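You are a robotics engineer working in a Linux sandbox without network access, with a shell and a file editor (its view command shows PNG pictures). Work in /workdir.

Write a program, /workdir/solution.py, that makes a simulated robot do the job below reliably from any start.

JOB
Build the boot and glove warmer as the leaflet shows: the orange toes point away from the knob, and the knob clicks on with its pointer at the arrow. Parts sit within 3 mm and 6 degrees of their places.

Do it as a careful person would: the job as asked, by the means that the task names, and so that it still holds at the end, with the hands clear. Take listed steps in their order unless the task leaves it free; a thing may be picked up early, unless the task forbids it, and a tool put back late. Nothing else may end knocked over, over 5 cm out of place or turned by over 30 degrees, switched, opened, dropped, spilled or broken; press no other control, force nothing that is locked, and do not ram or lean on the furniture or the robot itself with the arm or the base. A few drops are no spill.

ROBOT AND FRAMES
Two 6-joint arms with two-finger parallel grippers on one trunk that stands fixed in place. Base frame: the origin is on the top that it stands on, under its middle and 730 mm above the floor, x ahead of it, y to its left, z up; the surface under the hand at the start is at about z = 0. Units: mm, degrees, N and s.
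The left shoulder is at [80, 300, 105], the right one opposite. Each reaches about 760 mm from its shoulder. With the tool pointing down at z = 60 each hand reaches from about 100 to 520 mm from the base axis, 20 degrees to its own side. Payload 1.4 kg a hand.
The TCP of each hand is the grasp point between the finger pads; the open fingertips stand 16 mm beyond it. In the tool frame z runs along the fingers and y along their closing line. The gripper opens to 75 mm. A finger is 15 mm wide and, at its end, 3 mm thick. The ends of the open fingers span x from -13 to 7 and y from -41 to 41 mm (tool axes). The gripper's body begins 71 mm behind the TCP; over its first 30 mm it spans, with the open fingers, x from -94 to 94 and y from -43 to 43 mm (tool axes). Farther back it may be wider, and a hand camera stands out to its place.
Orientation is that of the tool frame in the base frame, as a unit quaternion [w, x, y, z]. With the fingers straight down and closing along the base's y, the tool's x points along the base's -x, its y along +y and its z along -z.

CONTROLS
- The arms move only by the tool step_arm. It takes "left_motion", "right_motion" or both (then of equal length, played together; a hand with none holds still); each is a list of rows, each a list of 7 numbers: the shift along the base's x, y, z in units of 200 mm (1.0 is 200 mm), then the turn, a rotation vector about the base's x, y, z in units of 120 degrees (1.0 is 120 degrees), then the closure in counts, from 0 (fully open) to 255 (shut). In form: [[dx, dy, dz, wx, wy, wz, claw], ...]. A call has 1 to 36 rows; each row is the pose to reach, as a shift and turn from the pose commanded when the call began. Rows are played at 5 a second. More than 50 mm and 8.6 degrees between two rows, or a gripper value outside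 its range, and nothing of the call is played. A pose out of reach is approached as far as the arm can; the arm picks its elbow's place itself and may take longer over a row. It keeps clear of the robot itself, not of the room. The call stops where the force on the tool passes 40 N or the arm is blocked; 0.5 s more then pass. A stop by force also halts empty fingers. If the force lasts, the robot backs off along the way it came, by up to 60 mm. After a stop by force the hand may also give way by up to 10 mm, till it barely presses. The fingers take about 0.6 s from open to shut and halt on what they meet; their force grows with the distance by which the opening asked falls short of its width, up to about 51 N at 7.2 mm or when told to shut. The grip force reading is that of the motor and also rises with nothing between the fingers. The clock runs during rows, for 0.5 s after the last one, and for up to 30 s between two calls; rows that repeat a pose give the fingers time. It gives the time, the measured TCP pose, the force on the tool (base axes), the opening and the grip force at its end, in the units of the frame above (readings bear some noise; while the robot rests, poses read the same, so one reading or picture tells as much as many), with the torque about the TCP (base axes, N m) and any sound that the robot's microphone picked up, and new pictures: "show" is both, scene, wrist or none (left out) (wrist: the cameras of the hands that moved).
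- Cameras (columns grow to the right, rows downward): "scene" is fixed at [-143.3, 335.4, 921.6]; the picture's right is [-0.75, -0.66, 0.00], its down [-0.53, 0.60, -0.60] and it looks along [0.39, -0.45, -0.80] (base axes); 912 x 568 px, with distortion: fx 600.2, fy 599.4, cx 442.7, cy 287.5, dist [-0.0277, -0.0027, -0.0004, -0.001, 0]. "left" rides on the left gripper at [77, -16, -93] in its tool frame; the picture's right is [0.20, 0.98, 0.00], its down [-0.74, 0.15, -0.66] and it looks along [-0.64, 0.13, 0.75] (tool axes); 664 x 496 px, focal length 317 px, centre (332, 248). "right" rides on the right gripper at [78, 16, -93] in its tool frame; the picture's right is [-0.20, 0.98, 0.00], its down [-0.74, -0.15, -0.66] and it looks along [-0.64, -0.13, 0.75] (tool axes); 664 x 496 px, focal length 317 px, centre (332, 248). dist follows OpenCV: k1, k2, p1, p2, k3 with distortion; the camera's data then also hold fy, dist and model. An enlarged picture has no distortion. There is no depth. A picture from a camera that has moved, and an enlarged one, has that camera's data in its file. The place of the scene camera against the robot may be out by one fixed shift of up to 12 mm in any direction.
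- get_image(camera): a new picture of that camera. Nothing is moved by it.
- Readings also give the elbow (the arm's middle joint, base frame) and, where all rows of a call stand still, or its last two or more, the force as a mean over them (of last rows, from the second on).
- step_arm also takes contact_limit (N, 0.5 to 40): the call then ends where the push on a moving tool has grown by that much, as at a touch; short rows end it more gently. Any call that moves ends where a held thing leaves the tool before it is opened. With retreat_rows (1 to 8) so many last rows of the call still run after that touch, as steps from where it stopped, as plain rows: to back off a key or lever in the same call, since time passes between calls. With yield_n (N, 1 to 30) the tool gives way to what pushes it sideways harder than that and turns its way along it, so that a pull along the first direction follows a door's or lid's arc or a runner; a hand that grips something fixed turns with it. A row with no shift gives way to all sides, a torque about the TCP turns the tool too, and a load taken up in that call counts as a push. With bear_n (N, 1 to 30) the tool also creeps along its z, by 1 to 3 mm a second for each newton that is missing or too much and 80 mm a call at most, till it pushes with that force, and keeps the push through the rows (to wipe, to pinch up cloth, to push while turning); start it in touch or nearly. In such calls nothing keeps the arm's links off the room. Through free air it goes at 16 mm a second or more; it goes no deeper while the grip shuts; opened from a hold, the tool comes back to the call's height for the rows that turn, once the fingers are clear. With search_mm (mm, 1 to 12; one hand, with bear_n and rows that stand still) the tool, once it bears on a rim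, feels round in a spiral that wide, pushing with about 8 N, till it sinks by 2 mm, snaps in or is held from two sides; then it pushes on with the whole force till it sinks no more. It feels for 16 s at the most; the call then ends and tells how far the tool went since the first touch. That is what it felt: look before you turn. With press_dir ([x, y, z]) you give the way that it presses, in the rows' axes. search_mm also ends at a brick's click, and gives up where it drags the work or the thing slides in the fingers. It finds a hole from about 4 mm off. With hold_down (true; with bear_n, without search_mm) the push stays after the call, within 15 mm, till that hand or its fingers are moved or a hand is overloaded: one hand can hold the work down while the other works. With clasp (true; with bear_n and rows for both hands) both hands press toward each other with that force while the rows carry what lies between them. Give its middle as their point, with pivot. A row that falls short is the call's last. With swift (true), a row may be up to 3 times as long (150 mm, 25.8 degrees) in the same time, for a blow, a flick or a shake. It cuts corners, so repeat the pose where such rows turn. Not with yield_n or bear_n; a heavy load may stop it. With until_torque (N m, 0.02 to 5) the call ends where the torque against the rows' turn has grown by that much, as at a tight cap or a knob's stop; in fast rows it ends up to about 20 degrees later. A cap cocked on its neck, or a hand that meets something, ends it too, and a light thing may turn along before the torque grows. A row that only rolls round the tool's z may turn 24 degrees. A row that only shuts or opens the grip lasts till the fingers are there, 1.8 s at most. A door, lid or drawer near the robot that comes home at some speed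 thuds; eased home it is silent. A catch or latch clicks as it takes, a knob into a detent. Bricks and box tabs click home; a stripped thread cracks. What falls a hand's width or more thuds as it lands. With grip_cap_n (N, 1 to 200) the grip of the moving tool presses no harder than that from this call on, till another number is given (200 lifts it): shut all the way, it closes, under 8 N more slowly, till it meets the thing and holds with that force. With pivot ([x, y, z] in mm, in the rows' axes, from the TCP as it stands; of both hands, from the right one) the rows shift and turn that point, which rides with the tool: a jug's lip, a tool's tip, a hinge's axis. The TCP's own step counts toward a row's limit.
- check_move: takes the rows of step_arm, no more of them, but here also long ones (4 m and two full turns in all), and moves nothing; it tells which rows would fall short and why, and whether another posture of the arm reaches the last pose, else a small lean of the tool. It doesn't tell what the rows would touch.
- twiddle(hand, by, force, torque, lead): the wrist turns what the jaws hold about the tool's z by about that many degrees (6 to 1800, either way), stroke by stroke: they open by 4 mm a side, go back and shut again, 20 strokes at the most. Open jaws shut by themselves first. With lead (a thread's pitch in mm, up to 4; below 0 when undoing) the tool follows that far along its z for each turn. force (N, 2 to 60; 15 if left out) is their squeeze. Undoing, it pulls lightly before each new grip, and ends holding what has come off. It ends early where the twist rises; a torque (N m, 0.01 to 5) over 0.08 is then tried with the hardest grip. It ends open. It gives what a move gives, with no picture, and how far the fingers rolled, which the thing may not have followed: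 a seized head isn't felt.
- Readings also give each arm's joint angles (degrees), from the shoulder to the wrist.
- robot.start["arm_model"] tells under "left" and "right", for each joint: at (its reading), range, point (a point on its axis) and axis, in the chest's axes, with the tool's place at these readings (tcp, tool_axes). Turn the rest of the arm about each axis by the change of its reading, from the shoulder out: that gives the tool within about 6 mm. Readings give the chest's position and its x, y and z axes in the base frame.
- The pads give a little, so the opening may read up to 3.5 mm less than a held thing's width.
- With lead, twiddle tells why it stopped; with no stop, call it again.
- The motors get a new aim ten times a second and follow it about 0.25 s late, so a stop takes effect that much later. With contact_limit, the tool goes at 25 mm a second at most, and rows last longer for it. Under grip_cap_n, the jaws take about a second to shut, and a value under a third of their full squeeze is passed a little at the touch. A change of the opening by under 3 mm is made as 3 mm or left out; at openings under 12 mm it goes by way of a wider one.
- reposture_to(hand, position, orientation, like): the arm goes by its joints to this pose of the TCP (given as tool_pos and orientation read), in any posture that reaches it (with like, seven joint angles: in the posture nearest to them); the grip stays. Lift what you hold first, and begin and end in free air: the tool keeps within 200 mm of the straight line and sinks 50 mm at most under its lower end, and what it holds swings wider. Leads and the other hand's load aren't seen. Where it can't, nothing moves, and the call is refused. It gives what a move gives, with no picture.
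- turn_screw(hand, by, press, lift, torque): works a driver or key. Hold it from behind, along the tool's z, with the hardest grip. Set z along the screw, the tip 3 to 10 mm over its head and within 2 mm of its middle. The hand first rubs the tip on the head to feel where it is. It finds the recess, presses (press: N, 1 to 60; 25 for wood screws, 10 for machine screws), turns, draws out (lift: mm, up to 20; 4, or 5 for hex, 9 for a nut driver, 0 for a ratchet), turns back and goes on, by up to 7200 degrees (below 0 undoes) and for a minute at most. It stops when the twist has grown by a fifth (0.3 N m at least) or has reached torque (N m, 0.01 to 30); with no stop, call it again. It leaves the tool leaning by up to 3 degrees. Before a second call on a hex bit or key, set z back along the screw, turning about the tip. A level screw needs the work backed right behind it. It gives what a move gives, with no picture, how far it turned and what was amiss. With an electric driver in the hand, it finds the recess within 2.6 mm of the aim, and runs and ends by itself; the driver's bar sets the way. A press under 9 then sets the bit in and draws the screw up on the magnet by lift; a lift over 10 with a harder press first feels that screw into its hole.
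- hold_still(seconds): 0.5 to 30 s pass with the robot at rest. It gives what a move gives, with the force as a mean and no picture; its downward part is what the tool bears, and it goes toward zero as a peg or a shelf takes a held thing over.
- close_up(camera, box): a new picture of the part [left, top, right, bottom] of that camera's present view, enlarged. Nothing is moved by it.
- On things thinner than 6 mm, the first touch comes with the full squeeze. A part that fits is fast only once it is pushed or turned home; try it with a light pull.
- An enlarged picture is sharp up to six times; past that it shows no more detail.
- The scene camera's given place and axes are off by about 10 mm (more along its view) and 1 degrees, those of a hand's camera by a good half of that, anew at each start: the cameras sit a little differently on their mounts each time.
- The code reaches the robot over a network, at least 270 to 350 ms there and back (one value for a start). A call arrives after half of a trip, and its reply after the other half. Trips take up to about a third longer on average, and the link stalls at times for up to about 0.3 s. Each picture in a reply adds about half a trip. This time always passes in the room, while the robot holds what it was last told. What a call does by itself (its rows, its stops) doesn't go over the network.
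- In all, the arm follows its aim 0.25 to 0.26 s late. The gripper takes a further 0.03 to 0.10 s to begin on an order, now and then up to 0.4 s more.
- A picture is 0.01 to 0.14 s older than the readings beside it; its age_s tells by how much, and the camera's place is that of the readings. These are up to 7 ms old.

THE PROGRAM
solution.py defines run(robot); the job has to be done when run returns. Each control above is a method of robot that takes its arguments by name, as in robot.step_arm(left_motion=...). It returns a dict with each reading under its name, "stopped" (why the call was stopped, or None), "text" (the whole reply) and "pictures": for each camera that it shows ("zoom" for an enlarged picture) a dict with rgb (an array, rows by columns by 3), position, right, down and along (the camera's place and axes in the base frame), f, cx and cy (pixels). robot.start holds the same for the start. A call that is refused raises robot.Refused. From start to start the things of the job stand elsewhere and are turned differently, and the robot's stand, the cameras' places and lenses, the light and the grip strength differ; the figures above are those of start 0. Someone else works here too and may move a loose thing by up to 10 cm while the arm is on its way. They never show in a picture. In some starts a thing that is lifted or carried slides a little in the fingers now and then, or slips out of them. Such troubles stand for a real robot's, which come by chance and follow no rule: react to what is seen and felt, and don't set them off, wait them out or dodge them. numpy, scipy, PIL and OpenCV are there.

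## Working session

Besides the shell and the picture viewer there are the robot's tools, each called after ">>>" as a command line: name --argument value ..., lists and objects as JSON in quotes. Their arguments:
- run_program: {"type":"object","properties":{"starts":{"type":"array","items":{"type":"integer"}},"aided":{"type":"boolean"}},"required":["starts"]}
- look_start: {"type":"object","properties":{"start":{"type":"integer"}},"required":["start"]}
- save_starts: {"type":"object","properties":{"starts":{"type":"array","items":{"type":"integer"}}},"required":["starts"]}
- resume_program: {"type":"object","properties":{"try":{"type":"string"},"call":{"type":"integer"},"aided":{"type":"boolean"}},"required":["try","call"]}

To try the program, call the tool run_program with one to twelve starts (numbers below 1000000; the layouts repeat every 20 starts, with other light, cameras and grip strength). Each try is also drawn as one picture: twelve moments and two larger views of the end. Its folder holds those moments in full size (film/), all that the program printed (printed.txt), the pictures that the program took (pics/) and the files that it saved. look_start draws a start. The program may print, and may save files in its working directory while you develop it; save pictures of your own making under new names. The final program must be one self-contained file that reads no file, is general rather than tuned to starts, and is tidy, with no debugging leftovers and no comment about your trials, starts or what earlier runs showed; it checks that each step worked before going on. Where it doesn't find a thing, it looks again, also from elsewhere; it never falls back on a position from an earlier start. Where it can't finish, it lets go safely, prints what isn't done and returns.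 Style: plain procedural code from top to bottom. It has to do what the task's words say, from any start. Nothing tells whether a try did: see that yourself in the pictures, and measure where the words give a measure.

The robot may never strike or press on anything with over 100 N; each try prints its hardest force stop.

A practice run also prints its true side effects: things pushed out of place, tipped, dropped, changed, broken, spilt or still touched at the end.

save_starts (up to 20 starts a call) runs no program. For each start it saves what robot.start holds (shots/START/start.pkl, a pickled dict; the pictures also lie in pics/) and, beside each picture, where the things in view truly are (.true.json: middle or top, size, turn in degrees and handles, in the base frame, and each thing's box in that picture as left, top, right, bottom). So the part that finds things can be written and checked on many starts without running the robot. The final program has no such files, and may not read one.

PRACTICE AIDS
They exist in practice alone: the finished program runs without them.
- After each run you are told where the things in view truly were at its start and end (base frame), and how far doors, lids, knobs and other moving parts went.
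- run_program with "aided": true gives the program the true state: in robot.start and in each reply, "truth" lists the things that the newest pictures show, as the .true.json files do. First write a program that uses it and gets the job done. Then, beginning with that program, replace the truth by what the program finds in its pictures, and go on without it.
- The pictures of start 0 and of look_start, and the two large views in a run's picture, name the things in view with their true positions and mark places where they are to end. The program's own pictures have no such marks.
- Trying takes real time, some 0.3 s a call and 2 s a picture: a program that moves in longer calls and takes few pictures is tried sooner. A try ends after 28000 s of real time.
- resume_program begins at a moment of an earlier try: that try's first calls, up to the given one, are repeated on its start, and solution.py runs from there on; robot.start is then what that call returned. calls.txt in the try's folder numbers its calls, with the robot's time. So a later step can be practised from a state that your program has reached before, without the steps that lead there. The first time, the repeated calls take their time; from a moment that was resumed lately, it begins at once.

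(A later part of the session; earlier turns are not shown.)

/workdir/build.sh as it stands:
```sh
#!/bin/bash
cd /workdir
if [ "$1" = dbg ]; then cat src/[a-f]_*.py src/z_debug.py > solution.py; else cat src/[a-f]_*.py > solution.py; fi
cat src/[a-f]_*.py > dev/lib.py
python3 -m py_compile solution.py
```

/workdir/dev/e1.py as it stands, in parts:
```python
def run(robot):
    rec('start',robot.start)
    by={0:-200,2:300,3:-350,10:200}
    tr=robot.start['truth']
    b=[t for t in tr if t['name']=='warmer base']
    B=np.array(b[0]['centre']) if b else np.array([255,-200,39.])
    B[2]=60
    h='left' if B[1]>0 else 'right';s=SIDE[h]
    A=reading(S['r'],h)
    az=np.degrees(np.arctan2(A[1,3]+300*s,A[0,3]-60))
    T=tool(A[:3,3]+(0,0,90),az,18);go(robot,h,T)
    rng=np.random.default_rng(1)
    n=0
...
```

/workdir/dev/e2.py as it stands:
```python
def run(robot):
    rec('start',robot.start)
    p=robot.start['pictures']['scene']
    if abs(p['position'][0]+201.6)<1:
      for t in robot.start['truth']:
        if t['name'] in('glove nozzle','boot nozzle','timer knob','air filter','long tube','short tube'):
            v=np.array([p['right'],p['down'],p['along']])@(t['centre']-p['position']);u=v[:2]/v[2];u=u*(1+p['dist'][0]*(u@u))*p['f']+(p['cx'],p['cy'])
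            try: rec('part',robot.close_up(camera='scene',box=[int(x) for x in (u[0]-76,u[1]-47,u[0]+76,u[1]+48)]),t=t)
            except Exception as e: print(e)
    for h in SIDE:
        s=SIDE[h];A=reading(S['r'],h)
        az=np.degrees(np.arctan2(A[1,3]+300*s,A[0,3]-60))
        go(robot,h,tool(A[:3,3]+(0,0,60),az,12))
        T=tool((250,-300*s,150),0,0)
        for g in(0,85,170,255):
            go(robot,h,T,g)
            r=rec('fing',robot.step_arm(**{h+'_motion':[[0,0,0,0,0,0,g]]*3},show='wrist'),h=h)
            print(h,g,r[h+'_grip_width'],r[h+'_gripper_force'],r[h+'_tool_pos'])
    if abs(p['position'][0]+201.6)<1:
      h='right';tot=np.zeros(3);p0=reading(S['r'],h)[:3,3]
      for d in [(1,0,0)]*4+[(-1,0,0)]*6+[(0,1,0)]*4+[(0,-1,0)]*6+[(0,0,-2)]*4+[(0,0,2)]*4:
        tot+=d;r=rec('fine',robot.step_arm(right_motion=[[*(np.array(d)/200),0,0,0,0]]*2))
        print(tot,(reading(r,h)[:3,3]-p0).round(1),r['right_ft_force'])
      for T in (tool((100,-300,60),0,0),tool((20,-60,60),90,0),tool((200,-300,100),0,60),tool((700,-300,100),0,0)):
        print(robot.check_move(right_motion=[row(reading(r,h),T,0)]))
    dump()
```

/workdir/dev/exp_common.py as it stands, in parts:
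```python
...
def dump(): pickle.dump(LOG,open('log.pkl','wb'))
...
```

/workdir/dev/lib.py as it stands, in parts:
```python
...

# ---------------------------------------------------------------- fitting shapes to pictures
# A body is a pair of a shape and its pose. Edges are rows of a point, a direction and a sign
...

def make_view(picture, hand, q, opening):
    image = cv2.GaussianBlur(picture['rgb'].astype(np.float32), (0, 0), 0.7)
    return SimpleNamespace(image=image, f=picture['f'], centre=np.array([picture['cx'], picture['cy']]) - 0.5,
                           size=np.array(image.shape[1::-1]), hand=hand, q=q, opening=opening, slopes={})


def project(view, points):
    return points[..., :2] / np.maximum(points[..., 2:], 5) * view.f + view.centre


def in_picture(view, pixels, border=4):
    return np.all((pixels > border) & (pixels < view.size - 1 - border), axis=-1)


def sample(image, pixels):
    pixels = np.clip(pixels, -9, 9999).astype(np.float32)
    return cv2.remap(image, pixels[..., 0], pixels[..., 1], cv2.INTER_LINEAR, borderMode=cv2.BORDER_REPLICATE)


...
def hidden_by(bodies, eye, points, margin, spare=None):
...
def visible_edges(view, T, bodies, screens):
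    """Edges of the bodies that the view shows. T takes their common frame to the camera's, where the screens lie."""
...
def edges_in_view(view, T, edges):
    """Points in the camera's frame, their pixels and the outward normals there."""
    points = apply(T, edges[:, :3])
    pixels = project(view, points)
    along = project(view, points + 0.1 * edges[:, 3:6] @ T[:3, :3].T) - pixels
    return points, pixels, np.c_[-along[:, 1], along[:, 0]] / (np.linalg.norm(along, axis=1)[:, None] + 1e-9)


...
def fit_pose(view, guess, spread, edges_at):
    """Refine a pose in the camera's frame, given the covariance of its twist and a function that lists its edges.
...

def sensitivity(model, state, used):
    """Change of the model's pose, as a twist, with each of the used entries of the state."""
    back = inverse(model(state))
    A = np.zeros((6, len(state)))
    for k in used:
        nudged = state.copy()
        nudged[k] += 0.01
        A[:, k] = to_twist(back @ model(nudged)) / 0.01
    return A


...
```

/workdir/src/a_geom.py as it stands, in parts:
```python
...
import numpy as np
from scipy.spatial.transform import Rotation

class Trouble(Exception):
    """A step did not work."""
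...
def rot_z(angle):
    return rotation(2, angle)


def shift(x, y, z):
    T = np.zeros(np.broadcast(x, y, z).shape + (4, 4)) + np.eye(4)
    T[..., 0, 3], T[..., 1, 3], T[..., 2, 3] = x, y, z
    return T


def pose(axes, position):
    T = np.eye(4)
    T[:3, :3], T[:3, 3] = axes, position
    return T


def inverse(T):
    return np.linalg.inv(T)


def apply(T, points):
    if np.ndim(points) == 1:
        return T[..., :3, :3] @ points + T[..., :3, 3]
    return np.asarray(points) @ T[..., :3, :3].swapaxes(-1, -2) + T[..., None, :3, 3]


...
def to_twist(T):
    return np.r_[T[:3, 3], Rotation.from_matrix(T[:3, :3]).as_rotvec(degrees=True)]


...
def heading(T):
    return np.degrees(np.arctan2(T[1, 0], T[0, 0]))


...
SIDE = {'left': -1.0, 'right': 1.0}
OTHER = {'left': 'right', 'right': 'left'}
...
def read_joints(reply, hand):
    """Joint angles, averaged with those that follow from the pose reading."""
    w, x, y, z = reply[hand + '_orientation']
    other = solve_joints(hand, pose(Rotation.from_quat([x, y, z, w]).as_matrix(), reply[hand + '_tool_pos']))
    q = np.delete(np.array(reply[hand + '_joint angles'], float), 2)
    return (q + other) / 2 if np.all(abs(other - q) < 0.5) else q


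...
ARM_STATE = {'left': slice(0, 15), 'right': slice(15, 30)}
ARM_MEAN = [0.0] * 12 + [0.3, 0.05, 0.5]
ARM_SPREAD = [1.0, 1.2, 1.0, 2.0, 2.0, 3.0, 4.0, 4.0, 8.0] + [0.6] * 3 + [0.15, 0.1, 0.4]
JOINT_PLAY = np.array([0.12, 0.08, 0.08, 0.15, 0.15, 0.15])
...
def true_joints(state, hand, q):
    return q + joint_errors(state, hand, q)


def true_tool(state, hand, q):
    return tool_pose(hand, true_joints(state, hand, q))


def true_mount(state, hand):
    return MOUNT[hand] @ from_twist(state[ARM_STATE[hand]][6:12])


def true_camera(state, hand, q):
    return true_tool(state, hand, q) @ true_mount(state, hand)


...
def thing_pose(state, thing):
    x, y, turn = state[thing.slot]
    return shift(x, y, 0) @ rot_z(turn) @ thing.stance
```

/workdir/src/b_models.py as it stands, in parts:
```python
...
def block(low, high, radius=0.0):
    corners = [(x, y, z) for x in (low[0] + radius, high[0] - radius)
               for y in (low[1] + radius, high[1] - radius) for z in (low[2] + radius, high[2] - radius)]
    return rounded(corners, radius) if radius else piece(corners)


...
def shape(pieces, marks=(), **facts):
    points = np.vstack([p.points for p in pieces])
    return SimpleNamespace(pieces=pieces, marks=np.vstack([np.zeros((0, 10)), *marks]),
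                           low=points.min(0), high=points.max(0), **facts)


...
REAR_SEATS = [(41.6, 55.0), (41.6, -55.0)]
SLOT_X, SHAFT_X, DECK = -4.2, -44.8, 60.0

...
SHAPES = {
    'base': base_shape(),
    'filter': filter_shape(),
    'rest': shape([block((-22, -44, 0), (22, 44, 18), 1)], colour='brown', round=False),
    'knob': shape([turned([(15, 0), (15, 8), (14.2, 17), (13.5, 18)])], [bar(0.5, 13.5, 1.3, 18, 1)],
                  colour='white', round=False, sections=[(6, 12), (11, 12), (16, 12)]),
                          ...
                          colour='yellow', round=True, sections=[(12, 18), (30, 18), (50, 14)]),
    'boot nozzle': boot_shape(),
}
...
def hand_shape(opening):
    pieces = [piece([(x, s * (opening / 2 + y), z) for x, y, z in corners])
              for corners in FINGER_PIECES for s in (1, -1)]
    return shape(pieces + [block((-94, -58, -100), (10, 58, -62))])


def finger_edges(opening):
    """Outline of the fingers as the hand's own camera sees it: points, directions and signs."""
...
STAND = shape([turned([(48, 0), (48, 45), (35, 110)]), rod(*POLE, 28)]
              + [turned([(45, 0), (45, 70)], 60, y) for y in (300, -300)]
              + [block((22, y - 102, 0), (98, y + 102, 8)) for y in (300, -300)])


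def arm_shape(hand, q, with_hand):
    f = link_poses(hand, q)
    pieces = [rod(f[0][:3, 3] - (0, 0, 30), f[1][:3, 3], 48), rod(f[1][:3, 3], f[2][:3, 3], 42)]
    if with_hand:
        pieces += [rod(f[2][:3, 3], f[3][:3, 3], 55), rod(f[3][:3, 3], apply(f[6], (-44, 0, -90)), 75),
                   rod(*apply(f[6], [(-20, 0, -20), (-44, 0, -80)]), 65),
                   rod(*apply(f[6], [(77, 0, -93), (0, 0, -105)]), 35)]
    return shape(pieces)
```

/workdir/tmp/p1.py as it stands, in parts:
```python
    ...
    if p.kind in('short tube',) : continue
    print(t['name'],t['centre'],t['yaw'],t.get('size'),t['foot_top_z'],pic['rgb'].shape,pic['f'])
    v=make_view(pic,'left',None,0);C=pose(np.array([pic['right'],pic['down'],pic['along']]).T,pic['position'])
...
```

View /workdir/tmp/a.png

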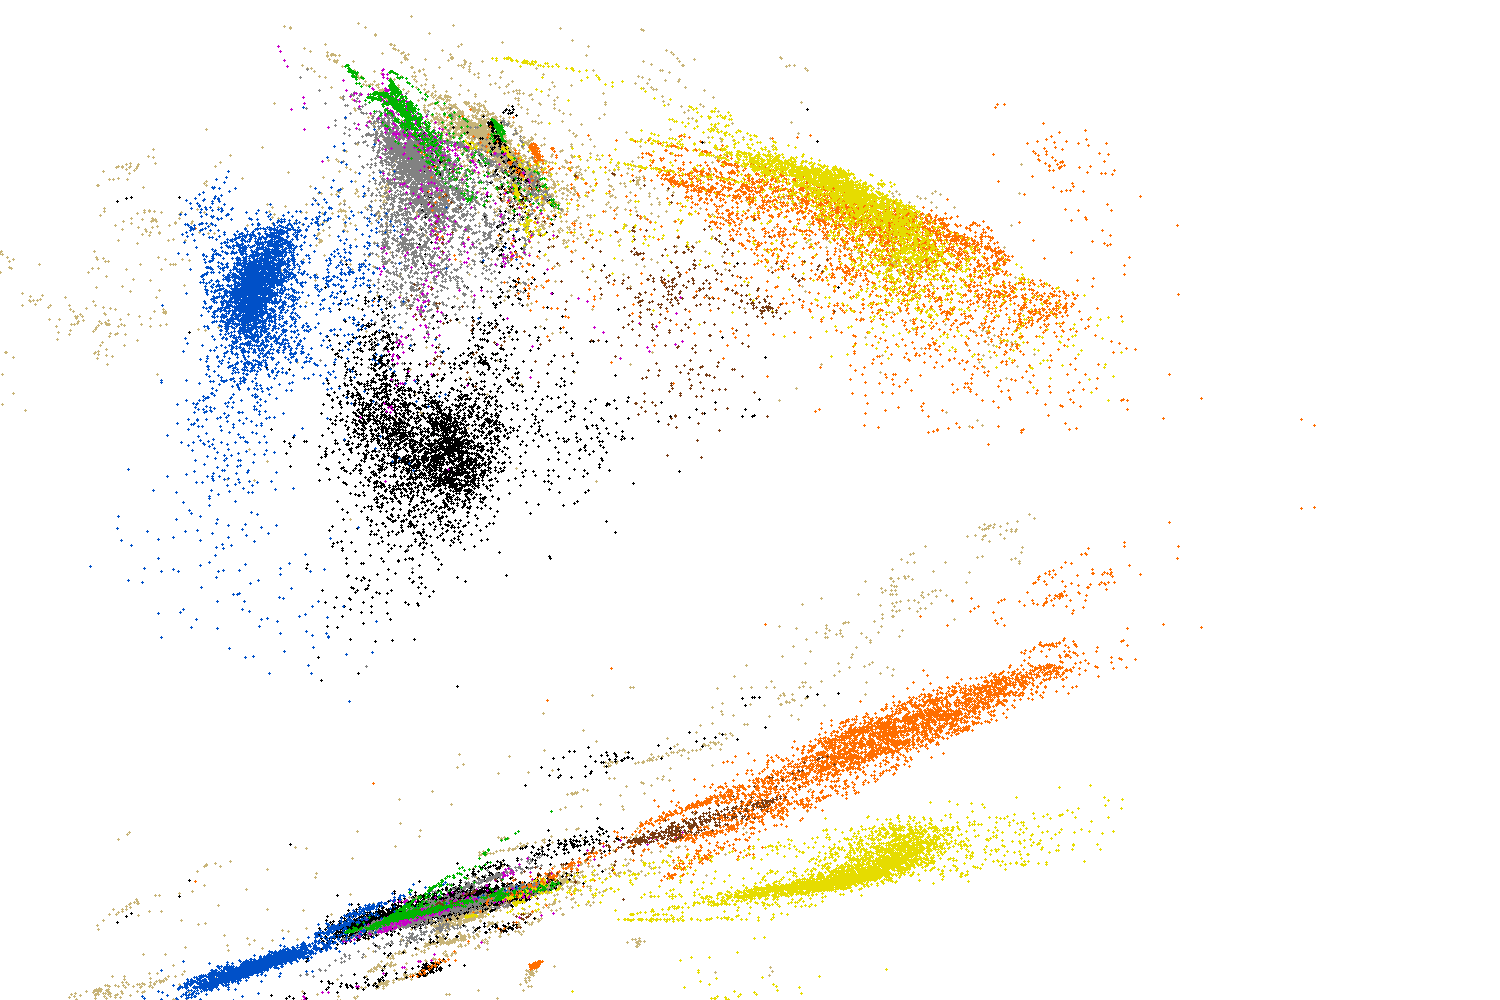

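```bash
cd /workdir && python3 - <<'E'
s=open('src/c_vision.py').read()
s=s.replace('''def make_view(picture, hand, q, opening):
    image = cv2.GaussianBlur(picture['rgb'].astype(np.float32), (0, 0), 0.7)
    return SimpleNamespace(image=image, f=picture['f'], centre=np.array([picture['cx'], picture['cy']]) - 0.5,
                           size=np.array(image.shape[1::-1]), hand=hand, q=q, opening=opening, slopes={})
''','''def make_view(picture, reply, hand):
    """A hand camera's picture with the readings that go with it."""
    image = cv2.GaussianBlur(picture['rgb'].astype(np.float32), (0, 0), 0.7)
    return SimpleNamespace(image=image, f=picture['f'], centre=np.array([picture['cx'], picture['cy']]) - 0.5,
                           size=np.array(image.shape[1::-1]), slopes={}, hand=hand, q=read_joints(reply, hand),
                           other_q=read_joints(reply, OTHER[hand]), opening=reply[hand + '_grip_width'])
''')
s=s[:s.index("def sensitivity")]
s+='''# ---------------------------------------------------------------- keeping track of things
# A thing has a kind, a slot in the state, a stance (its pose at the origin with heading 0) and a
# list of the bodies that are attached to it.

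def add_thing(job, kind, x, y, turn, stance, doubt):
    size = len(job.state)
    job.state = np.r_[job.state, x, y, turn]
    job.spread = block_diag(job.spread, np.diag(np.square(doubt)))
    extras = [(SHAPES['rest'], inverse(stance))] if kind == 'filter' and stance[2, 3] == REST_FLOOR else []
    return SimpleNamespace(kind=kind, slot=slice(size, size + 3), stance=stance, extras=extras, unsure=False, failures=0)


def placed(T, bodies):
    return [(form, T @ place) for form, place in bodies]


def own_bodies(thing):
    return [(SHAPES[thing.kind], np.eye(4))] + thing.extras


def table_bodies(job, but=None):
    return [body for thing in job.things if thing is not but
            for body in placed(thing_pose(job.state, thing), own_bodies(thing))]


def robot_bodies(job, view):
    """The robot's own bodies that may stand in the view."""
    other = OTHER[view.hand]
    return [(hand_shape(view.opening), true_tool(job.state, view.hand, view.q)), (STAND, np.eye(4)),
            (arm_shape(view.hand, true_joints(job.state, view.hand, view.q), False), np.eye(4)),
            (arm_shape(other, true_joints(job.state, other, view.other_q), True), np.eye(4))]


def held_bodies(job, view):
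    if job.held is None:
        return []
    return [(SHAPES[job.held.kind], true_tool(job.state, view.hand, view.q) @ job.held.pose)]


def view_camera(job, view):
    return true_camera(job.state, view.hand, view.q)


def sensitivity(model, state, used):
    """Change of the model's pose, as a twist, with each of the used entries of the state."""
    back = inverse(model(state))
    A = np.zeros((6, len(state)))
    for k in used:
        nudged = state.copy()
        nudged[k] += 0.01
        A[:, k] = to_twist(back @ model(nudged)) / 0.01
    return A


def measure(job, view, model, used, edges_at, doubt=None):
    """Fit what the model places in the camera's frame, within the state's uncertainty or the given doubt.

    The model takes the state followed by the play in the joints, and depends on the used entries.
    """
    start = np.r_[job.state, np.zeros(6)]
    A = sensitivity(model, start, used)
    spread = A @ block_diag(job.spread, np.diag(JOINT_PLAY ** 2)) @ A.T + np.diag([0.1] * 3 + [0.02] * 3)
    fit = fit_pose(view, model(start), spread if doubt is None else np.diag(np.square(doubt)), edges_at)
    fit.model, fit.used = model, used
    return fit


def absorb(job, view, fit):
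    """Correct the state by a fit, unless the two contradict each other."""
    size = len(job.state)
    start = state = np.r_[job.state, np.zeros(6)]
    stiffness = np.linalg.inv(block_diag(job.spread, np.diag(JOINT_PLAY ** 2)))
    for _ in range(2):
        A = sensitivity(fit.model, state, fit.used)
        miss = to_twist(inverse(fit.pose) @ fit.model(state))
        total = stiffness + A.T @ fit.information @ A
        state = state + np.linalg.solve(total, A.T @ (fit.pull - fit.information @ miss) - stiffness @ (state - start))
    miss = to_twist(inverse(fit.pose) @ fit.model(state))
    if (state - start) @ stiffness @ (state - start) + miss @ fit.information @ miss > 50:
        return False
    job.state, job.spread = state[:size], np.linalg.inv(total)[:size, :size]
    view.q = view.q + state[size:]
    return True


def calibrate_on_fingers(job, view):
    edges = finger_edges(view.opening)
    fit = measure(job, view, lambda state: inverse(true_mount(state, view.hand)),
                  np.r_[ARM_STATE[view.hand]][6:12], lambda T: edges)
    return fit.share > 0.85 and absorb(job, view, fit)


def measure_thing(job, view, thing, doubt=None):
    def model(state):
        return inverse(true_camera(state, view.hand, view.q + state[-6:])) @ thing_pose(state, thing)

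    others = robot_bodies(job, view) + table_bodies(job, thing) + held_bodies(job, view)
    screens = placed(inverse(view_camera(job, view)), others)
    return measure(job, view, model, np.r_[ARM_STATE[view.hand], thing.slot, -6:0],
                   lambda T: visible_edges(view, T, own_bodies(thing), screens), doubt)


'''
open('src/c_vision.py','w').write(s)
s=open('src/a_geom.py').read()
s=s.replace("from scipy.spatial","from scipy.linalg import block_diag\nfrom scipy.spatial")
open('src/a_geom.py','w').write(s)
s=open('src/b_models.py').read()
s=s.replace("SLOT_X, SHAFT_X, DECK = -4.2, -44.8, 60.0","SLOT_X, SHAFT_X, DECK, REST_FLOOR = -4.2, -44.8, 60.0, 5.0")
import re
s=re.sub(r",\s*sections=\[.*?\]\)",")",s,flags=re.S)
s=s.replace("'white'","'pale'").replace("'grey'","'pale'")
s=s.replace("return shape(pieces + [block((-94, -58, -100), (10, 58, -62))])","return shape(pieces + [block((-94, -58, -100), (10, 58, -62))], colour='robot')")
s=s.replace("for y in (300, -300)])\n\n\ndef arm","for y in (300, -300)], colour='robot')\n\n\ndef arm")
s=s.replace("    return shape(pieces)\n","    return shape(pieces, colour='robot')\n")
open('src/b_models.py','w').write(s)
E
cat > src/d_detect.py <<'E'
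# ---------------------------------------------------------------- finding things by colour
# Maps are seen from above: rows run along x and columns along y.

CELL, MAP_CORNER, MAP_CELLS = 3.0, np.array([-180.0, -930.0]), (310, 620)
MAP_POINTS = np.dstack([*np.meshgrid(*(MAP_CORNER[k] + CELL * np.arange(MAP_CELLS[k]) for k in (0, 1)), indexing='ij'),
                        np.zeros(MAP_CELLS)])
NEEDED = {'base': 1, 'filter': 1, 'knob': 1, 'short tube': 4, 'glove nozzle': 2, 'long tube': 2, 'boot nozzle': 2}


def from_above(view, camera, image, height):
    """The picture as it falls on a level plane, with zeros where the view doesn't reach."""
    points = apply(inverse(camera), MAP_POINTS + (0, 0, height))
    pixels = project(view, points)
    return sample(image, pixels) * (in_picture(view, pixels, 1) & (points[..., 2] > 20)).reshape(
        MAP_CELLS + (1,) * (image.ndim - 2))


def table_colour(job, views):
    """The commonest light, warm colour on the table in front of the robot."""
    pixels = np.vstack([from_above(view, view_camera(job, view), view.image, 0)[60:210:2, 100:520:2].reshape(-1, 3)
                        for view in views])
    logs = np.log(pixels + 4)
    hues = logs[:, :1] - logs[:, 1:]
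    likely = (pixels.mean(1) > 70) & (hues[:, 1] > 0.13) & (hues[:, 1] < 0.7) & (hues[:, 0] < 0.3)
    if likely.sum() < 200:
        raise Trouble('the table is not to be seen')
    for width in (0.15, 0.08):
        likely &= abs(hues - np.median(hues[likely], axis=0)).max(1) < width
    return np.exp(np.median(logs[likely], axis=0))


def colour_masks(view, table):
    logs = np.log((view.image + 4) / table)
    light, red, warm = logs.mean(2), logs[..., 0] - logs[..., 1], logs[..., 0] - logs[..., 2]
    neutral = abs(red - 0.3 * warm) < 0.09
    pale = neutral & (warm > -0.47) & (warm < np.minimum(-0.09 - 0.2 * light, 0)) & (light > -1.0)
    return {'pale': pale,
            'table': neutral & ~pale & (warm > -0.25) & (warm < 0.3) & (light > -0.85),
            'black': (light < -1.0) & (warm > -0.55) & (warm < 0.25) & (red < 0.2),
            'blue': (warm < -0.42) & (warm > -1.0) & (light > -1.6) & (light < -0.1),
            'orange': (warm > 0.45) & (red > 0.36 * warm) & (red < 0.85 * warm),
            'yellow': (warm > 0.38) & (red < 0.28 * warm)}


def fill(canvas, pixels):
    corners = cv2.convexHull((np.clip(pixels, -5000, 5000) * 16).astype(np.int32))
    cv2.fillConvexPoly(canvas, corners, 1, cv2.LINE_8, 4)


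def silhouette(view, bodies):
    """Mask of the pixels covered by bodies that are given in the camera's frame."""
    canvas = np.zeros(view.image.shape[:2], np.uint8)
    for form, T in bodies:
        for part in form.pieces:
            points = apply(T, part.points)
            if points[:, 2].max() > 20:
                fill(canvas, project(view, points[points[:, 2] > -20]))
    return canvas


def evidence_for(job, view, colour):
    """1 where the view shows this colour unexplained, -1 where it shows something else, 0 where it can't tell."""
    bodies = placed(inverse(view_camera(job, view)), robot_bodies(job, view) + held_bodies(job, view))
    bodies += placed(inverse(view_camera(job, view)),
                     [body for thing in job.things if not thing.unsure
                      for body in placed(thing_pose(job.state, thing), own_bodies(thing))])
    alike = [colour] if colour in ('orange', 'yellow') else [colour, 'robot']
    explained = cv2.dilate(silhouette(view, [body for body in bodies if body[0].colour in alike]), np.ones((5, 5)))
    hidden = silhouette(view, bodies) | explained
    return np.where(view.masks[colour] & (explained == 0), 1, np.where(hidden, 0, -1)).astype(np.float32)


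def match_shadow(evidence, height, eye, form, T):
    """Slide the outline of a shape over a map of evidence. Returns the best score and the shift to it."""
    clouds = [apply(T, part.points[::3]) for part in form.pieces]
    cells = [((eye + (points - eye) * ((eye[2] - height) / (eye[2] - points[:, 2:])))[:, :2] - MAP_CORNER) / CELL
             for points in clouds]
    low, high = np.vstack(cells).min(0).astype(int) - 5, np.vstack(cells).max(0).astype(int) + 6
    play = 8 + int(form.high[1] / 10)
    if np.any(low < play) or np.any(high + play > MAP_CELLS):
        return -1, np.zeros(2)
    inside = np.zeros(high - low, np.uint8)
    for points in cells:
        fill(inside, (points - low)[:, ::-1])
    ring = cv2.dilate(inside, np.ones((7, 7))) - inside
    window = evidence[low[0] - play:high[0] + play, low[1] - play:high[1] + play]
    scores = cv2.matchTemplate(window, (inside / inside.sum() - ring / ring.sum()).astype(np.float32) / 2, cv2.TM_CCORR)
    return scores.max(), (np.array(np.unravel_index(scores.argmax(), scores.shape)) - play) * CELL


def candidates(job, view, kind, evidence):
    """Places where the colours suggest a thing of this kind, as (score, kind, x, y, heading, stance)."""
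    form, camera, found = SHAPES[kind], view_camera(job, view), []
    eye = camera[:3, 3]
    for stance, headings in stances(job, kind):
        corners = apply(stance, np.vstack([part.points for part in form.pieces]))
        middle = (corners.min(0) + corners.max(0)) / 2
        if eye[2] < corners[:, 2].max() + 50:
            continue
        above = from_above(view, camera, evidence, middle[2])
        size = 40 if kind == 'base' else 7
        density = cv2.blur((above > 0.5).astype(np.float32), (size, size))
        crowd = cv2.blur((above > 0.5).astype(np.float32), (45, 45)) if kind != 'base' else 0 * density
        away = np.linalg.norm(MAP_POINTS[..., :2] - eye[:2], axis=2)
        density[(crowd > 0.65) | (away > min(520, 2 * (eye[2] - middle[2]))) | (MAP_POINTS[..., 0] > 620)] = 0
        density = cv2.GaussianBlur(density, (0, 0), 1.5)
        for _ in range(40):
            row, column = np.unravel_index(density.argmax(), MAP_CELLS)
            if density[row, column] < 0.45:
                break
            cv2.circle(density, (int(column), int(row)), 10 + size // 3, 0, -1)
            trials = []
            for turn in headings:
                place = MAP_POINTS[row, column, :2] - apply(rot_z(turn), middle)[:2]
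                score, move = match_shadow(above, middle[2], eye, form, shift(*place, 0) @ rot_z(turn) @ stance)
                trials.append((score, turn, *(place + move)))
            _, turn, x, y = max(trials)
            score, move = match_shadow(above, middle[2], eye, form, shift(x, y, 0) @ rot_z(turn) @ stance)
            if score > (0.3 if kind == 'base' else 0.5):
                found.append((score, kind, x + move[0], y + move[1], turn, stance))
    return found


def stances(job, kind):
    """The ways in which a thing may rest on the table, each with the headings to be told apart."""
    around = np.arange(0, 360, 15)
    if kind == 'filter':
        return [(shift(0, 0, REST_FLOOR), around[:12])]
    return [(np.eye(4), {'base': around[:12], 'boot nozzle': around}.get(kind, [0]))]


def missing(job, kind):
    """How many things of this kind are yet to be found."""
    known = sum(thing.kind == kind and not thing.unsure for thing in job.things)
    return NEEDED[kind] - known - job.done.count(kind) - (job.held is not None and job.held.kind == kind)


def confirm(job, view, kind, x, y, turn, stance):
    """Enter a candidate as a thing if its edges are in the picture."""
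    state, spread, things = job.state, job.spread, job.things
    job.things = [thing for thing in things if not thing.unsure]
    trials = []
    for flip in (0, 180) if kind in ('base', 'boot nozzle') else (0,):
        centre = (SHAPES[kind].low + SHAPES[kind].high) / 2
        dx, dy, _ = apply(rot_z(turn) @ stance, centre) - apply(rot_z(turn + flip) @ stance, centre)
        thing = add_thing(job, kind, x + dx, y + dy, turn + flip, stance, (40, 40, 20))
        fit = measure_thing(job, view, thing, (8, 8, 8, 2, 2, 6))
        trials.append((fit, thing, job.state, job.spread))
        job.state, job.spread = state, spread
    fit, thing, job.state, job.spread = max(trials, key=lambda trial: trial[0].share)
    job.things = things
    if fit.share < 0.65 or fit.count < (150 if kind == 'base' else 25) or not absorb(job, view, fit):
        job.state, job.spread = state, spread
        return
    doubtful = [other for other in things if other.kind == kind and other.unsure]
    if doubtful:
        old = min(doubtful, key=lambda other: np.linalg.norm((job.state[other.slot] - job.state[thing.slot])[:2]))
        old.slot, old.stance, old.unsure = thing.slot, stance, False
    else:
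        job.things.append(thing)


def detect(job, view):
    """Look for the things that are still missing."""
    for colour in ('blue', 'orange', 'yellow', 'black', 'pale'):
        kinds = [kind for kind in NEEDED if SHAPES[kind].colour == colour]
        if not any(missing(job, kind) > 0 for kind in kinds):
            continue
        evidence = evidence_for(job, view, colour)
        found = [option for kind in kinds for option in candidates(job, view, kind, evidence)]
        taken = [job.state[thing.slot][:2] for thing in job.things if not thing.unsure]
        for _, kind, x, y, turn, stance in sorted(found, key=lambda option: -option[0]):
            if all(np.hypot(x - other[0], y - other[1]) > 33 for other in taken):
                taken.append((x, y))
                if missing(job, kind) > 0:
                    confirm(job, view, kind, x, y, turn, stance)


def track(job, view, thing):
    """Measure a known thing again. Returns whether it was seen in its place."""
    form, T = SHAPES[thing.kind], inverse(view_camera(job, view)) @ thing_pose(job.state, thing)
    own = silhouette(view, [(form, T)]) > 0
    if own.sum() < 150 or np.linalg.norm(T[:3, 3]) > 620:
        return False
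    fit = measure_thing(job, view, thing)
    others = robot_bodies(job, view) + table_bodies(job, thing) + held_bodies(job, view)
    others += placed(thing_pose(job.state, thing), thing.extras)
    clear = own & (silhouette(view, placed(inverse(view_camera(job, view)), others)) == 0)
    if clear.sum() < 100:
        return False
    coloured = view.masks[form.colour][clear].mean()
    if fit.share > 0.6 and fit.count > 20 and coloured > 0.35 and absorb(job, view, fit):
        thing.unsure = False
        return True
    corners = project(view, apply(T, form.pieces[0].points))
    if clear.sum() > 0.5 * own.sum() and in_picture(view, corners).mean() > 0.7:
        thing.unsure = True
        if view.masks['table'][clear].mean() > 0.7 and thing.kind != 'base':
            job.things.remove(thing)
    return False


def map_table(job, view):
    """Note where the view shows bare table."""
    camera = view_camera(job, view)
    bare = cv2.erode(view.masks['table'].astype(np.float32), np.ones((3, 3)))
    bare *= silhouette(view, placed(inverse(camera), robot_bodies(job, view)[:1])) == 0
    steep = np.linalg.norm(MAP_POINTS[..., :2] - camera[:2, 3], axis=2) < 2 * camera[2, 3]
    job.bare |= steep & (cv2.blur(from_above(view, camera, bare, 0), (3, 3)) > 0.95)


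def study(job, view):
    """Take in all that a view shows of the table. Returns the things that were seen."""
    view.masks = colour_masks(view, job.table_colour[view.hand])
    job.spread = job.spread + np.diag(([0.03 ** 2] * 6 + [0] * 9) * 2 + [0.1 ** 2] * (len(job.state) - 30))
    seen = [thing for thing in sorted(job.things, key=lambda thing: thing.kind != 'base')
            if thing.kind in NEEDED and track(job, view, thing)]
    detect(job, view)
    map_table(job, view)
    return seen


E
cat > dev/off.py <<'E'
import sys,pickle,time;sys.path.insert(0,'/workdir/dev')
import lib;from lib import *
np.set_printoptions(precision=1,suppress=True,linewidth=170)
def newjob():
    return SimpleNamespace(state=np.array(ARM_MEAN*2),spread=np.diag(np.array(ARM_SPREAD*2)**2),things=[],done=[],held=None,table_colour={},bare=np.zeros(MAP_CELLS,bool))
def survey_log(run):
    L=pickle.load(open(f'/workdir/runs/{run}/log.pkl','rb'));V=[]
    for k,d,kw in L:
        if k=='go' and d['pictures']:
            h=kw['h'];v=make_view(d['pictures'][h],d,h);V.append(v)
    return V,L[-1][2]['truth']
def draw(v,fits,k=2,gamma=.7):
    im=cv2.resize((255*(np.clip(v.image,0,255)/255)**gamma).astype('u1')[...,::-1],None,fx=k,fy=k,interpolation=cv2.INTER_CUBIC)
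    for f in fits:
        if not hasattr(f,'edges'): continue
        P,uv,n=edges_in_view(v,f.pose,f.edges)
        for u,m,g in zip((uv+.5)*k-.5,n,f.good):
            cv2.circle(im,tuple((u*16).astype(int)),16,(0,255,0) if g else (0,0,255),-1,cv2.LINE_AA,4)
    return im
def classes(v):
    im=np.full(v.image.shape,(200,0,200),'u1')
    for k,c in dict(table=(120,170,190),pale=(255,255,255),black=(0,0,0),blue=(200,80,0),orange=(0,110,255),yellow=(0,255,255)).items(): im[v.masks[k]]=c
    return im
FITS=[]
_fp=lib.fit_pose
def fp(*a):
    r=_fp(*a);r.view=a[0];FITS.append(r);return r
lib.fit_pose=fp
RUNS=['006_start%d'%i for i in (23,24,27,31,35,38,19,0)]
KIND={'air filter':'filter','timer knob':'knob','filter rest':'rest','warmer base':'base'}
def true_part(t):
    k=KIND.get(t['name'],t['name'])
    if k not in SHAPES: return None
    turn={'base':90,'filter':90,'rest':90,'boot nozzle':90,'knob':-90}.get(k,0)
    T=shift(*t['centre'][:2],t['foot_top_z'][0])@rot_z(t['yaw']+turn)
    if k=='boot nozzle': T=T@shift(-15.5,0,0)
    return SimpleNamespace(kind=k,pose=T)
def wrap(a,p=360): return (a+p/2)%p-p/2
def compare(job,tr):
    P=[p for p in map(true_part,tr) if p and p.kind!='rest'];s='';used=[]
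    for p in P:
        c=[(np.linalg.norm(job.state[t.slot][:2]-p.pose[:2,3]),i) for i,t in enumerate(job.things) if t.kind==p.kind]
        if not c or min(c)[0]>35: s+=' MISS[%s %s]'%(p.kind,p.pose[:2,3]);continue
        d,i=min(c);used.append(i);t=job.things[i];s+=' %s%s:%.0f'%(p.kind[:2],'?'*t.unsure,d)
        if p.kind in('base','boot nozzle','filter'): s+='/%.0f'%wrap(job.state[t.slot][2]-heading(p.pose),180 if p.kind=='filter' else 360)
    for i,t in enumerate(job.things):
        if i not in used: s+=' FALSE[%s %s]'%(t.kind,job.state[t.slot])
    return s
def mapim(job):
    im=np.where(job.bare[...,None],(150,200,220),(60,60,60)).astype('u1')
    for f,T in table_bodies(job):
        for p in f.pieces: cv2.polylines(im,[cv2.convexHull(((apply(T,p.points)[:,:2]-MAP_CORNER)/CELL)[:,::-1].astype('i4'))],True,(0,0,255))
    return im[::-1,::-1]
E
cat > tmp/t2.py <<'E'
import sys;sys.path.insert(0,'dev')
from off import *
ims=[];J={}
for run in RUNS:
    V,tr=survey_log(run);job=newjob();t0=time.time()
    for h in SIDE:
        W=[v for v in V if v.hand==h]
        for v in W: calibrate_on_fingers(job,v)
        job.table_colour[h]=table_colour(job,W)
    for v in V: study(job,v)
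    print(run,round(time.time()-t0),compare(job,tr))
    J[run]=(job,V,[[f for f in FITS if f.view is v] for v in V]);ims.append(mapim(job))
    for f in FITS: f.model=None
    pickle.dump(J[run],open(f'/tmp/{run}.pkl','wb'));J={};FITS.clear()
cv2.imwrite('tmp/a.png',np.vstack([np.hstack(ims[i:i+2]) for i in range(0,8,2)]))
E
./build.sh && python3 tmp/t2.py
```

```text
006_start23 8  sh:17 sh:13 sh:20 sh:20 MISS[long tube [ 367. -127.]] bo:1/3 gl:2 lo:24 bo:24/1 gl:20 fi:10/3 kn:23 ba:13/2
006_start24 7  sh:14 sh:9 sh:17 sh:13 lo:15 gl:5 lo:21 bo:19/0 gl:17 fi:6/2 MISS[knob [458.  62.]] ba:12/2 bo:10/2
006_start27 8  sh:17 sh:6 MISS[short tube [ 330. -141.]] sh:4 lo:23 bo:18/2 gl:18 lo:4 bo:5/1 gl:6 fi:15/2 MISS[knob [368.  25.]] ba:8/2
006_start31 7  sh:10 MISS[short tube [ -22. -195.]] sh:9 sh:5 lo:12 MISS[boot nozzle [ 72.3 -93.8]] gl:10 lo:5 bo:7/-2 gl:7 fi:7/-1 kn:4 ba:7/-1
006_start35 6  sh:6 sh:9 sh:7 sh:2 lo:5 bo:8/1 gl:9 lo:3 bo:9/1 gl:2 fi:7/1 kn:2 ba:3/1
006_start38 8  sh:2 sh:2 sh:10 sh:13 lo:2 bo:5/-2 gl:4 lo:9 bo:9/-1 gl:8 fi:6/-1 kn:12 ba:6/-1
006_start19 7  sh:5 sh:5 sh:17 sh:12 lo:5 bo:5/-3 gl:11 lo:7 bo:16/1 gl:9 MISS[filter [226. 212.]] kn:16 ba:6/-2
006_start0 8  sh:5 sh:8 sh:15 sh:12 lo:3 bo:2/0 gl:3 lo:13 bo:13/1 gl:12 fi:5/2 MISS[knob [ 385. -527.]] ba:9/1
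```

View /workdir/tmp/a.png

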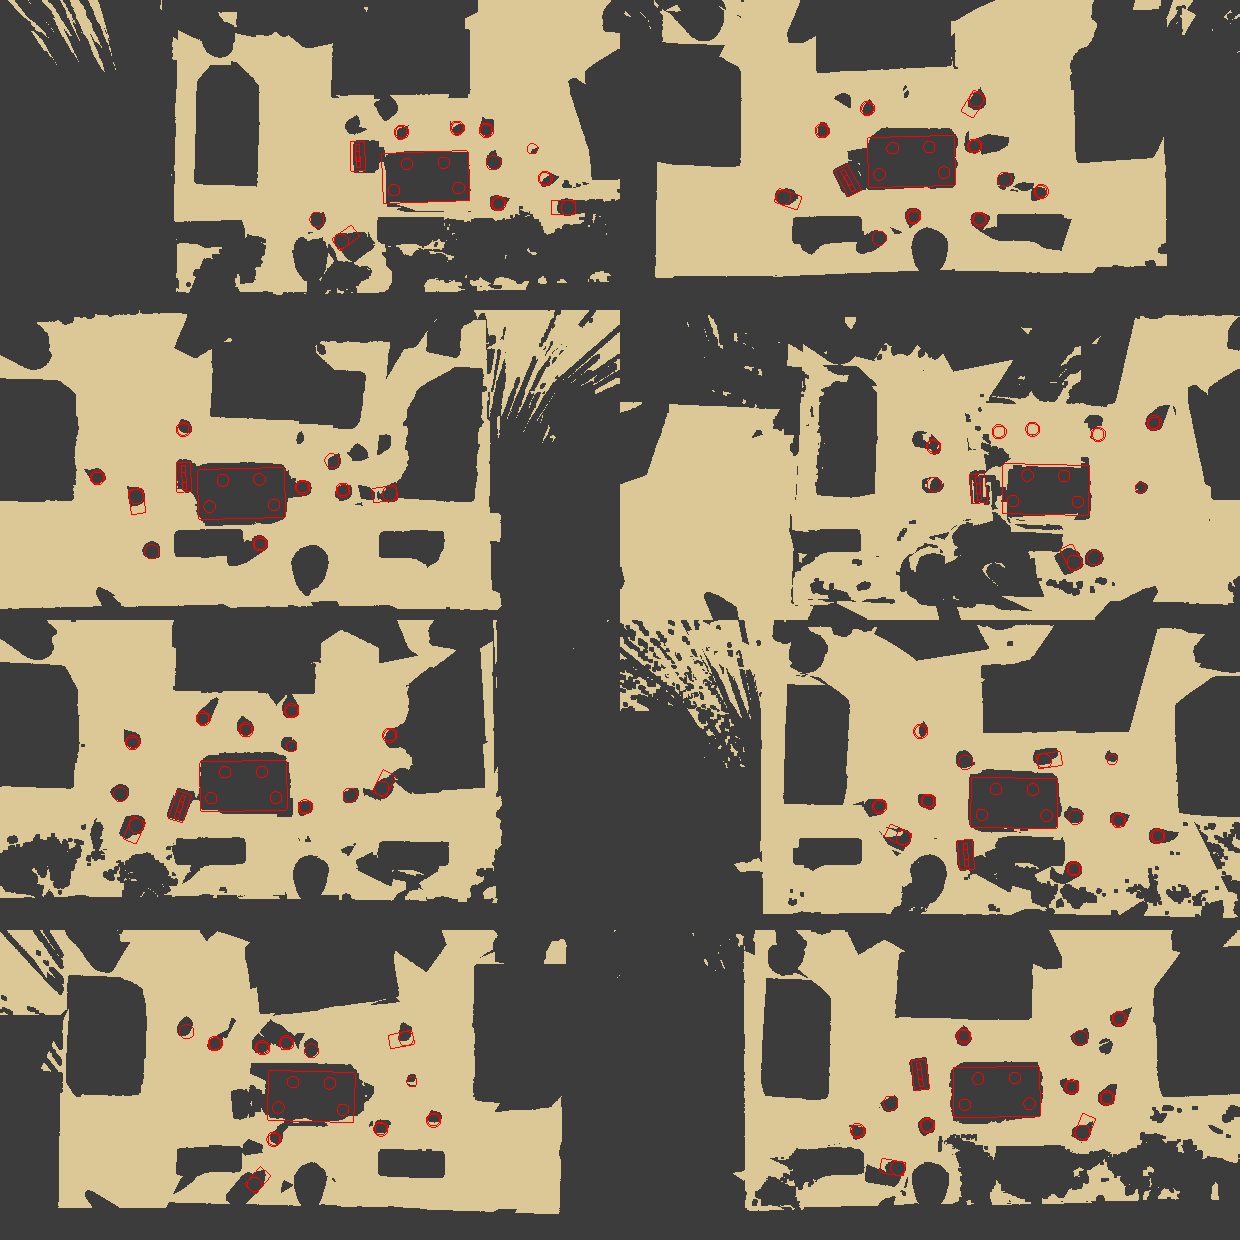

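```bash
cd /workdir && cat > tmp/t3.py <<'E'
import sys;sys.path.insert(0,'dev')
from off import *
ims=[]
for a in sys.argv[1:]:
    s,i=a.split(':');job,V,F=pickle.load(open(f'/tmp/006_start{s}.pkl','rb'));i=int(i)
    ims.append(np.vstack([draw(V[i],F[i][1:],1,1),classes(V[i])]))
cv2.imwrite('tmp/b.png',np.hstack(ims))
E
python3 - <<'E'
import sys;sys.path.insert(0,'/workdir/dev')
from off import *
for s,p in ((23,(367,-127,50)),(24,(458,62,9)),(27,(330,-141,40)),(27,(368,25,9)),(31,(-22,-195,40)),(31,(72,-94,30)),(19,(226,212,40)),(0,(385,-527,9))):
    job,V,F=pickle.load(open(f'/tmp/006_start{s}.pkl','rb'));o=''
    for i,v in enumerate(V):
        C=view_camera(job,v);c=apply(inverse(C),p);u=project(v,c)
        if c[2]>0 and in_picture(v,u): o+=' %d:%s d%d%s'%(i,u.astype(int),np.linalg.norm(c),'H'*int(hidden_by(robot_bodies(job,v),C[:3,3],np.array([p],float),0)[0]))
    print(s,p,o)
print([view_camera(job,v)[:3,3] for v in V[:6]])
E
```

```text
23 (367, -127, 50)  1:[317 229] d491 2:[196 156] d448 6:[427 385] d507 7:[344 439] d395H 8:[480 393] d361H
24 (458, 62, 9)  0:[274 402] d630 1:[285 356] d477 2:[137 316] d443H 6:[409 440] d703H 7:[355 302] d513 8:[494 249] d472
27 (330, -141, 40)  1:[345 214] d484 2:[218 142] d438 6:[429 367] d494 7:[300 443] d405H 8:[426 403] d375H
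27 (368, 25, 9)  0:[242 428] d611H 1:[329 331] d449 2:[193 281] d408H 6:[445 429] d644H 7:[329 312] d477 8:[453 263] d437H
31 (-22, -195, 40)  1:[605 126] d550 2:[482  94] d513 8:[100 429] d433H
31 (72, -94, 30)  1:[544 207] d463 2:[423 166] d425 7:[ 59 393] d424H 8:[210 330] d381H 10:[ 19 490] d510H
19 (226, 212, 40)  0:[193 300] d405H 2:[335 467] d380H 4:[626 284] d430 5:[603 444] d553H 7:[264 161] d511 8:[371  83] d467
0 (385, -527, 9)  1:[319  78] d801 6:[305  95] d437 9:[218 221] d398
[array([ 94.1, 452.3, 353.5]), array([229.4, 142.7, 421.9]), array([233.5, 110.2, 387.9]), array([312.5, 508.2, 401.2]), array([195.9, 453.8, 374.5]), array([ 27.5, 536.5, 429.1])]
```

```bash
cd /workdir && python3 tmp/t3.py 23:2 31:2 27:2
```

```text
(no output)
```

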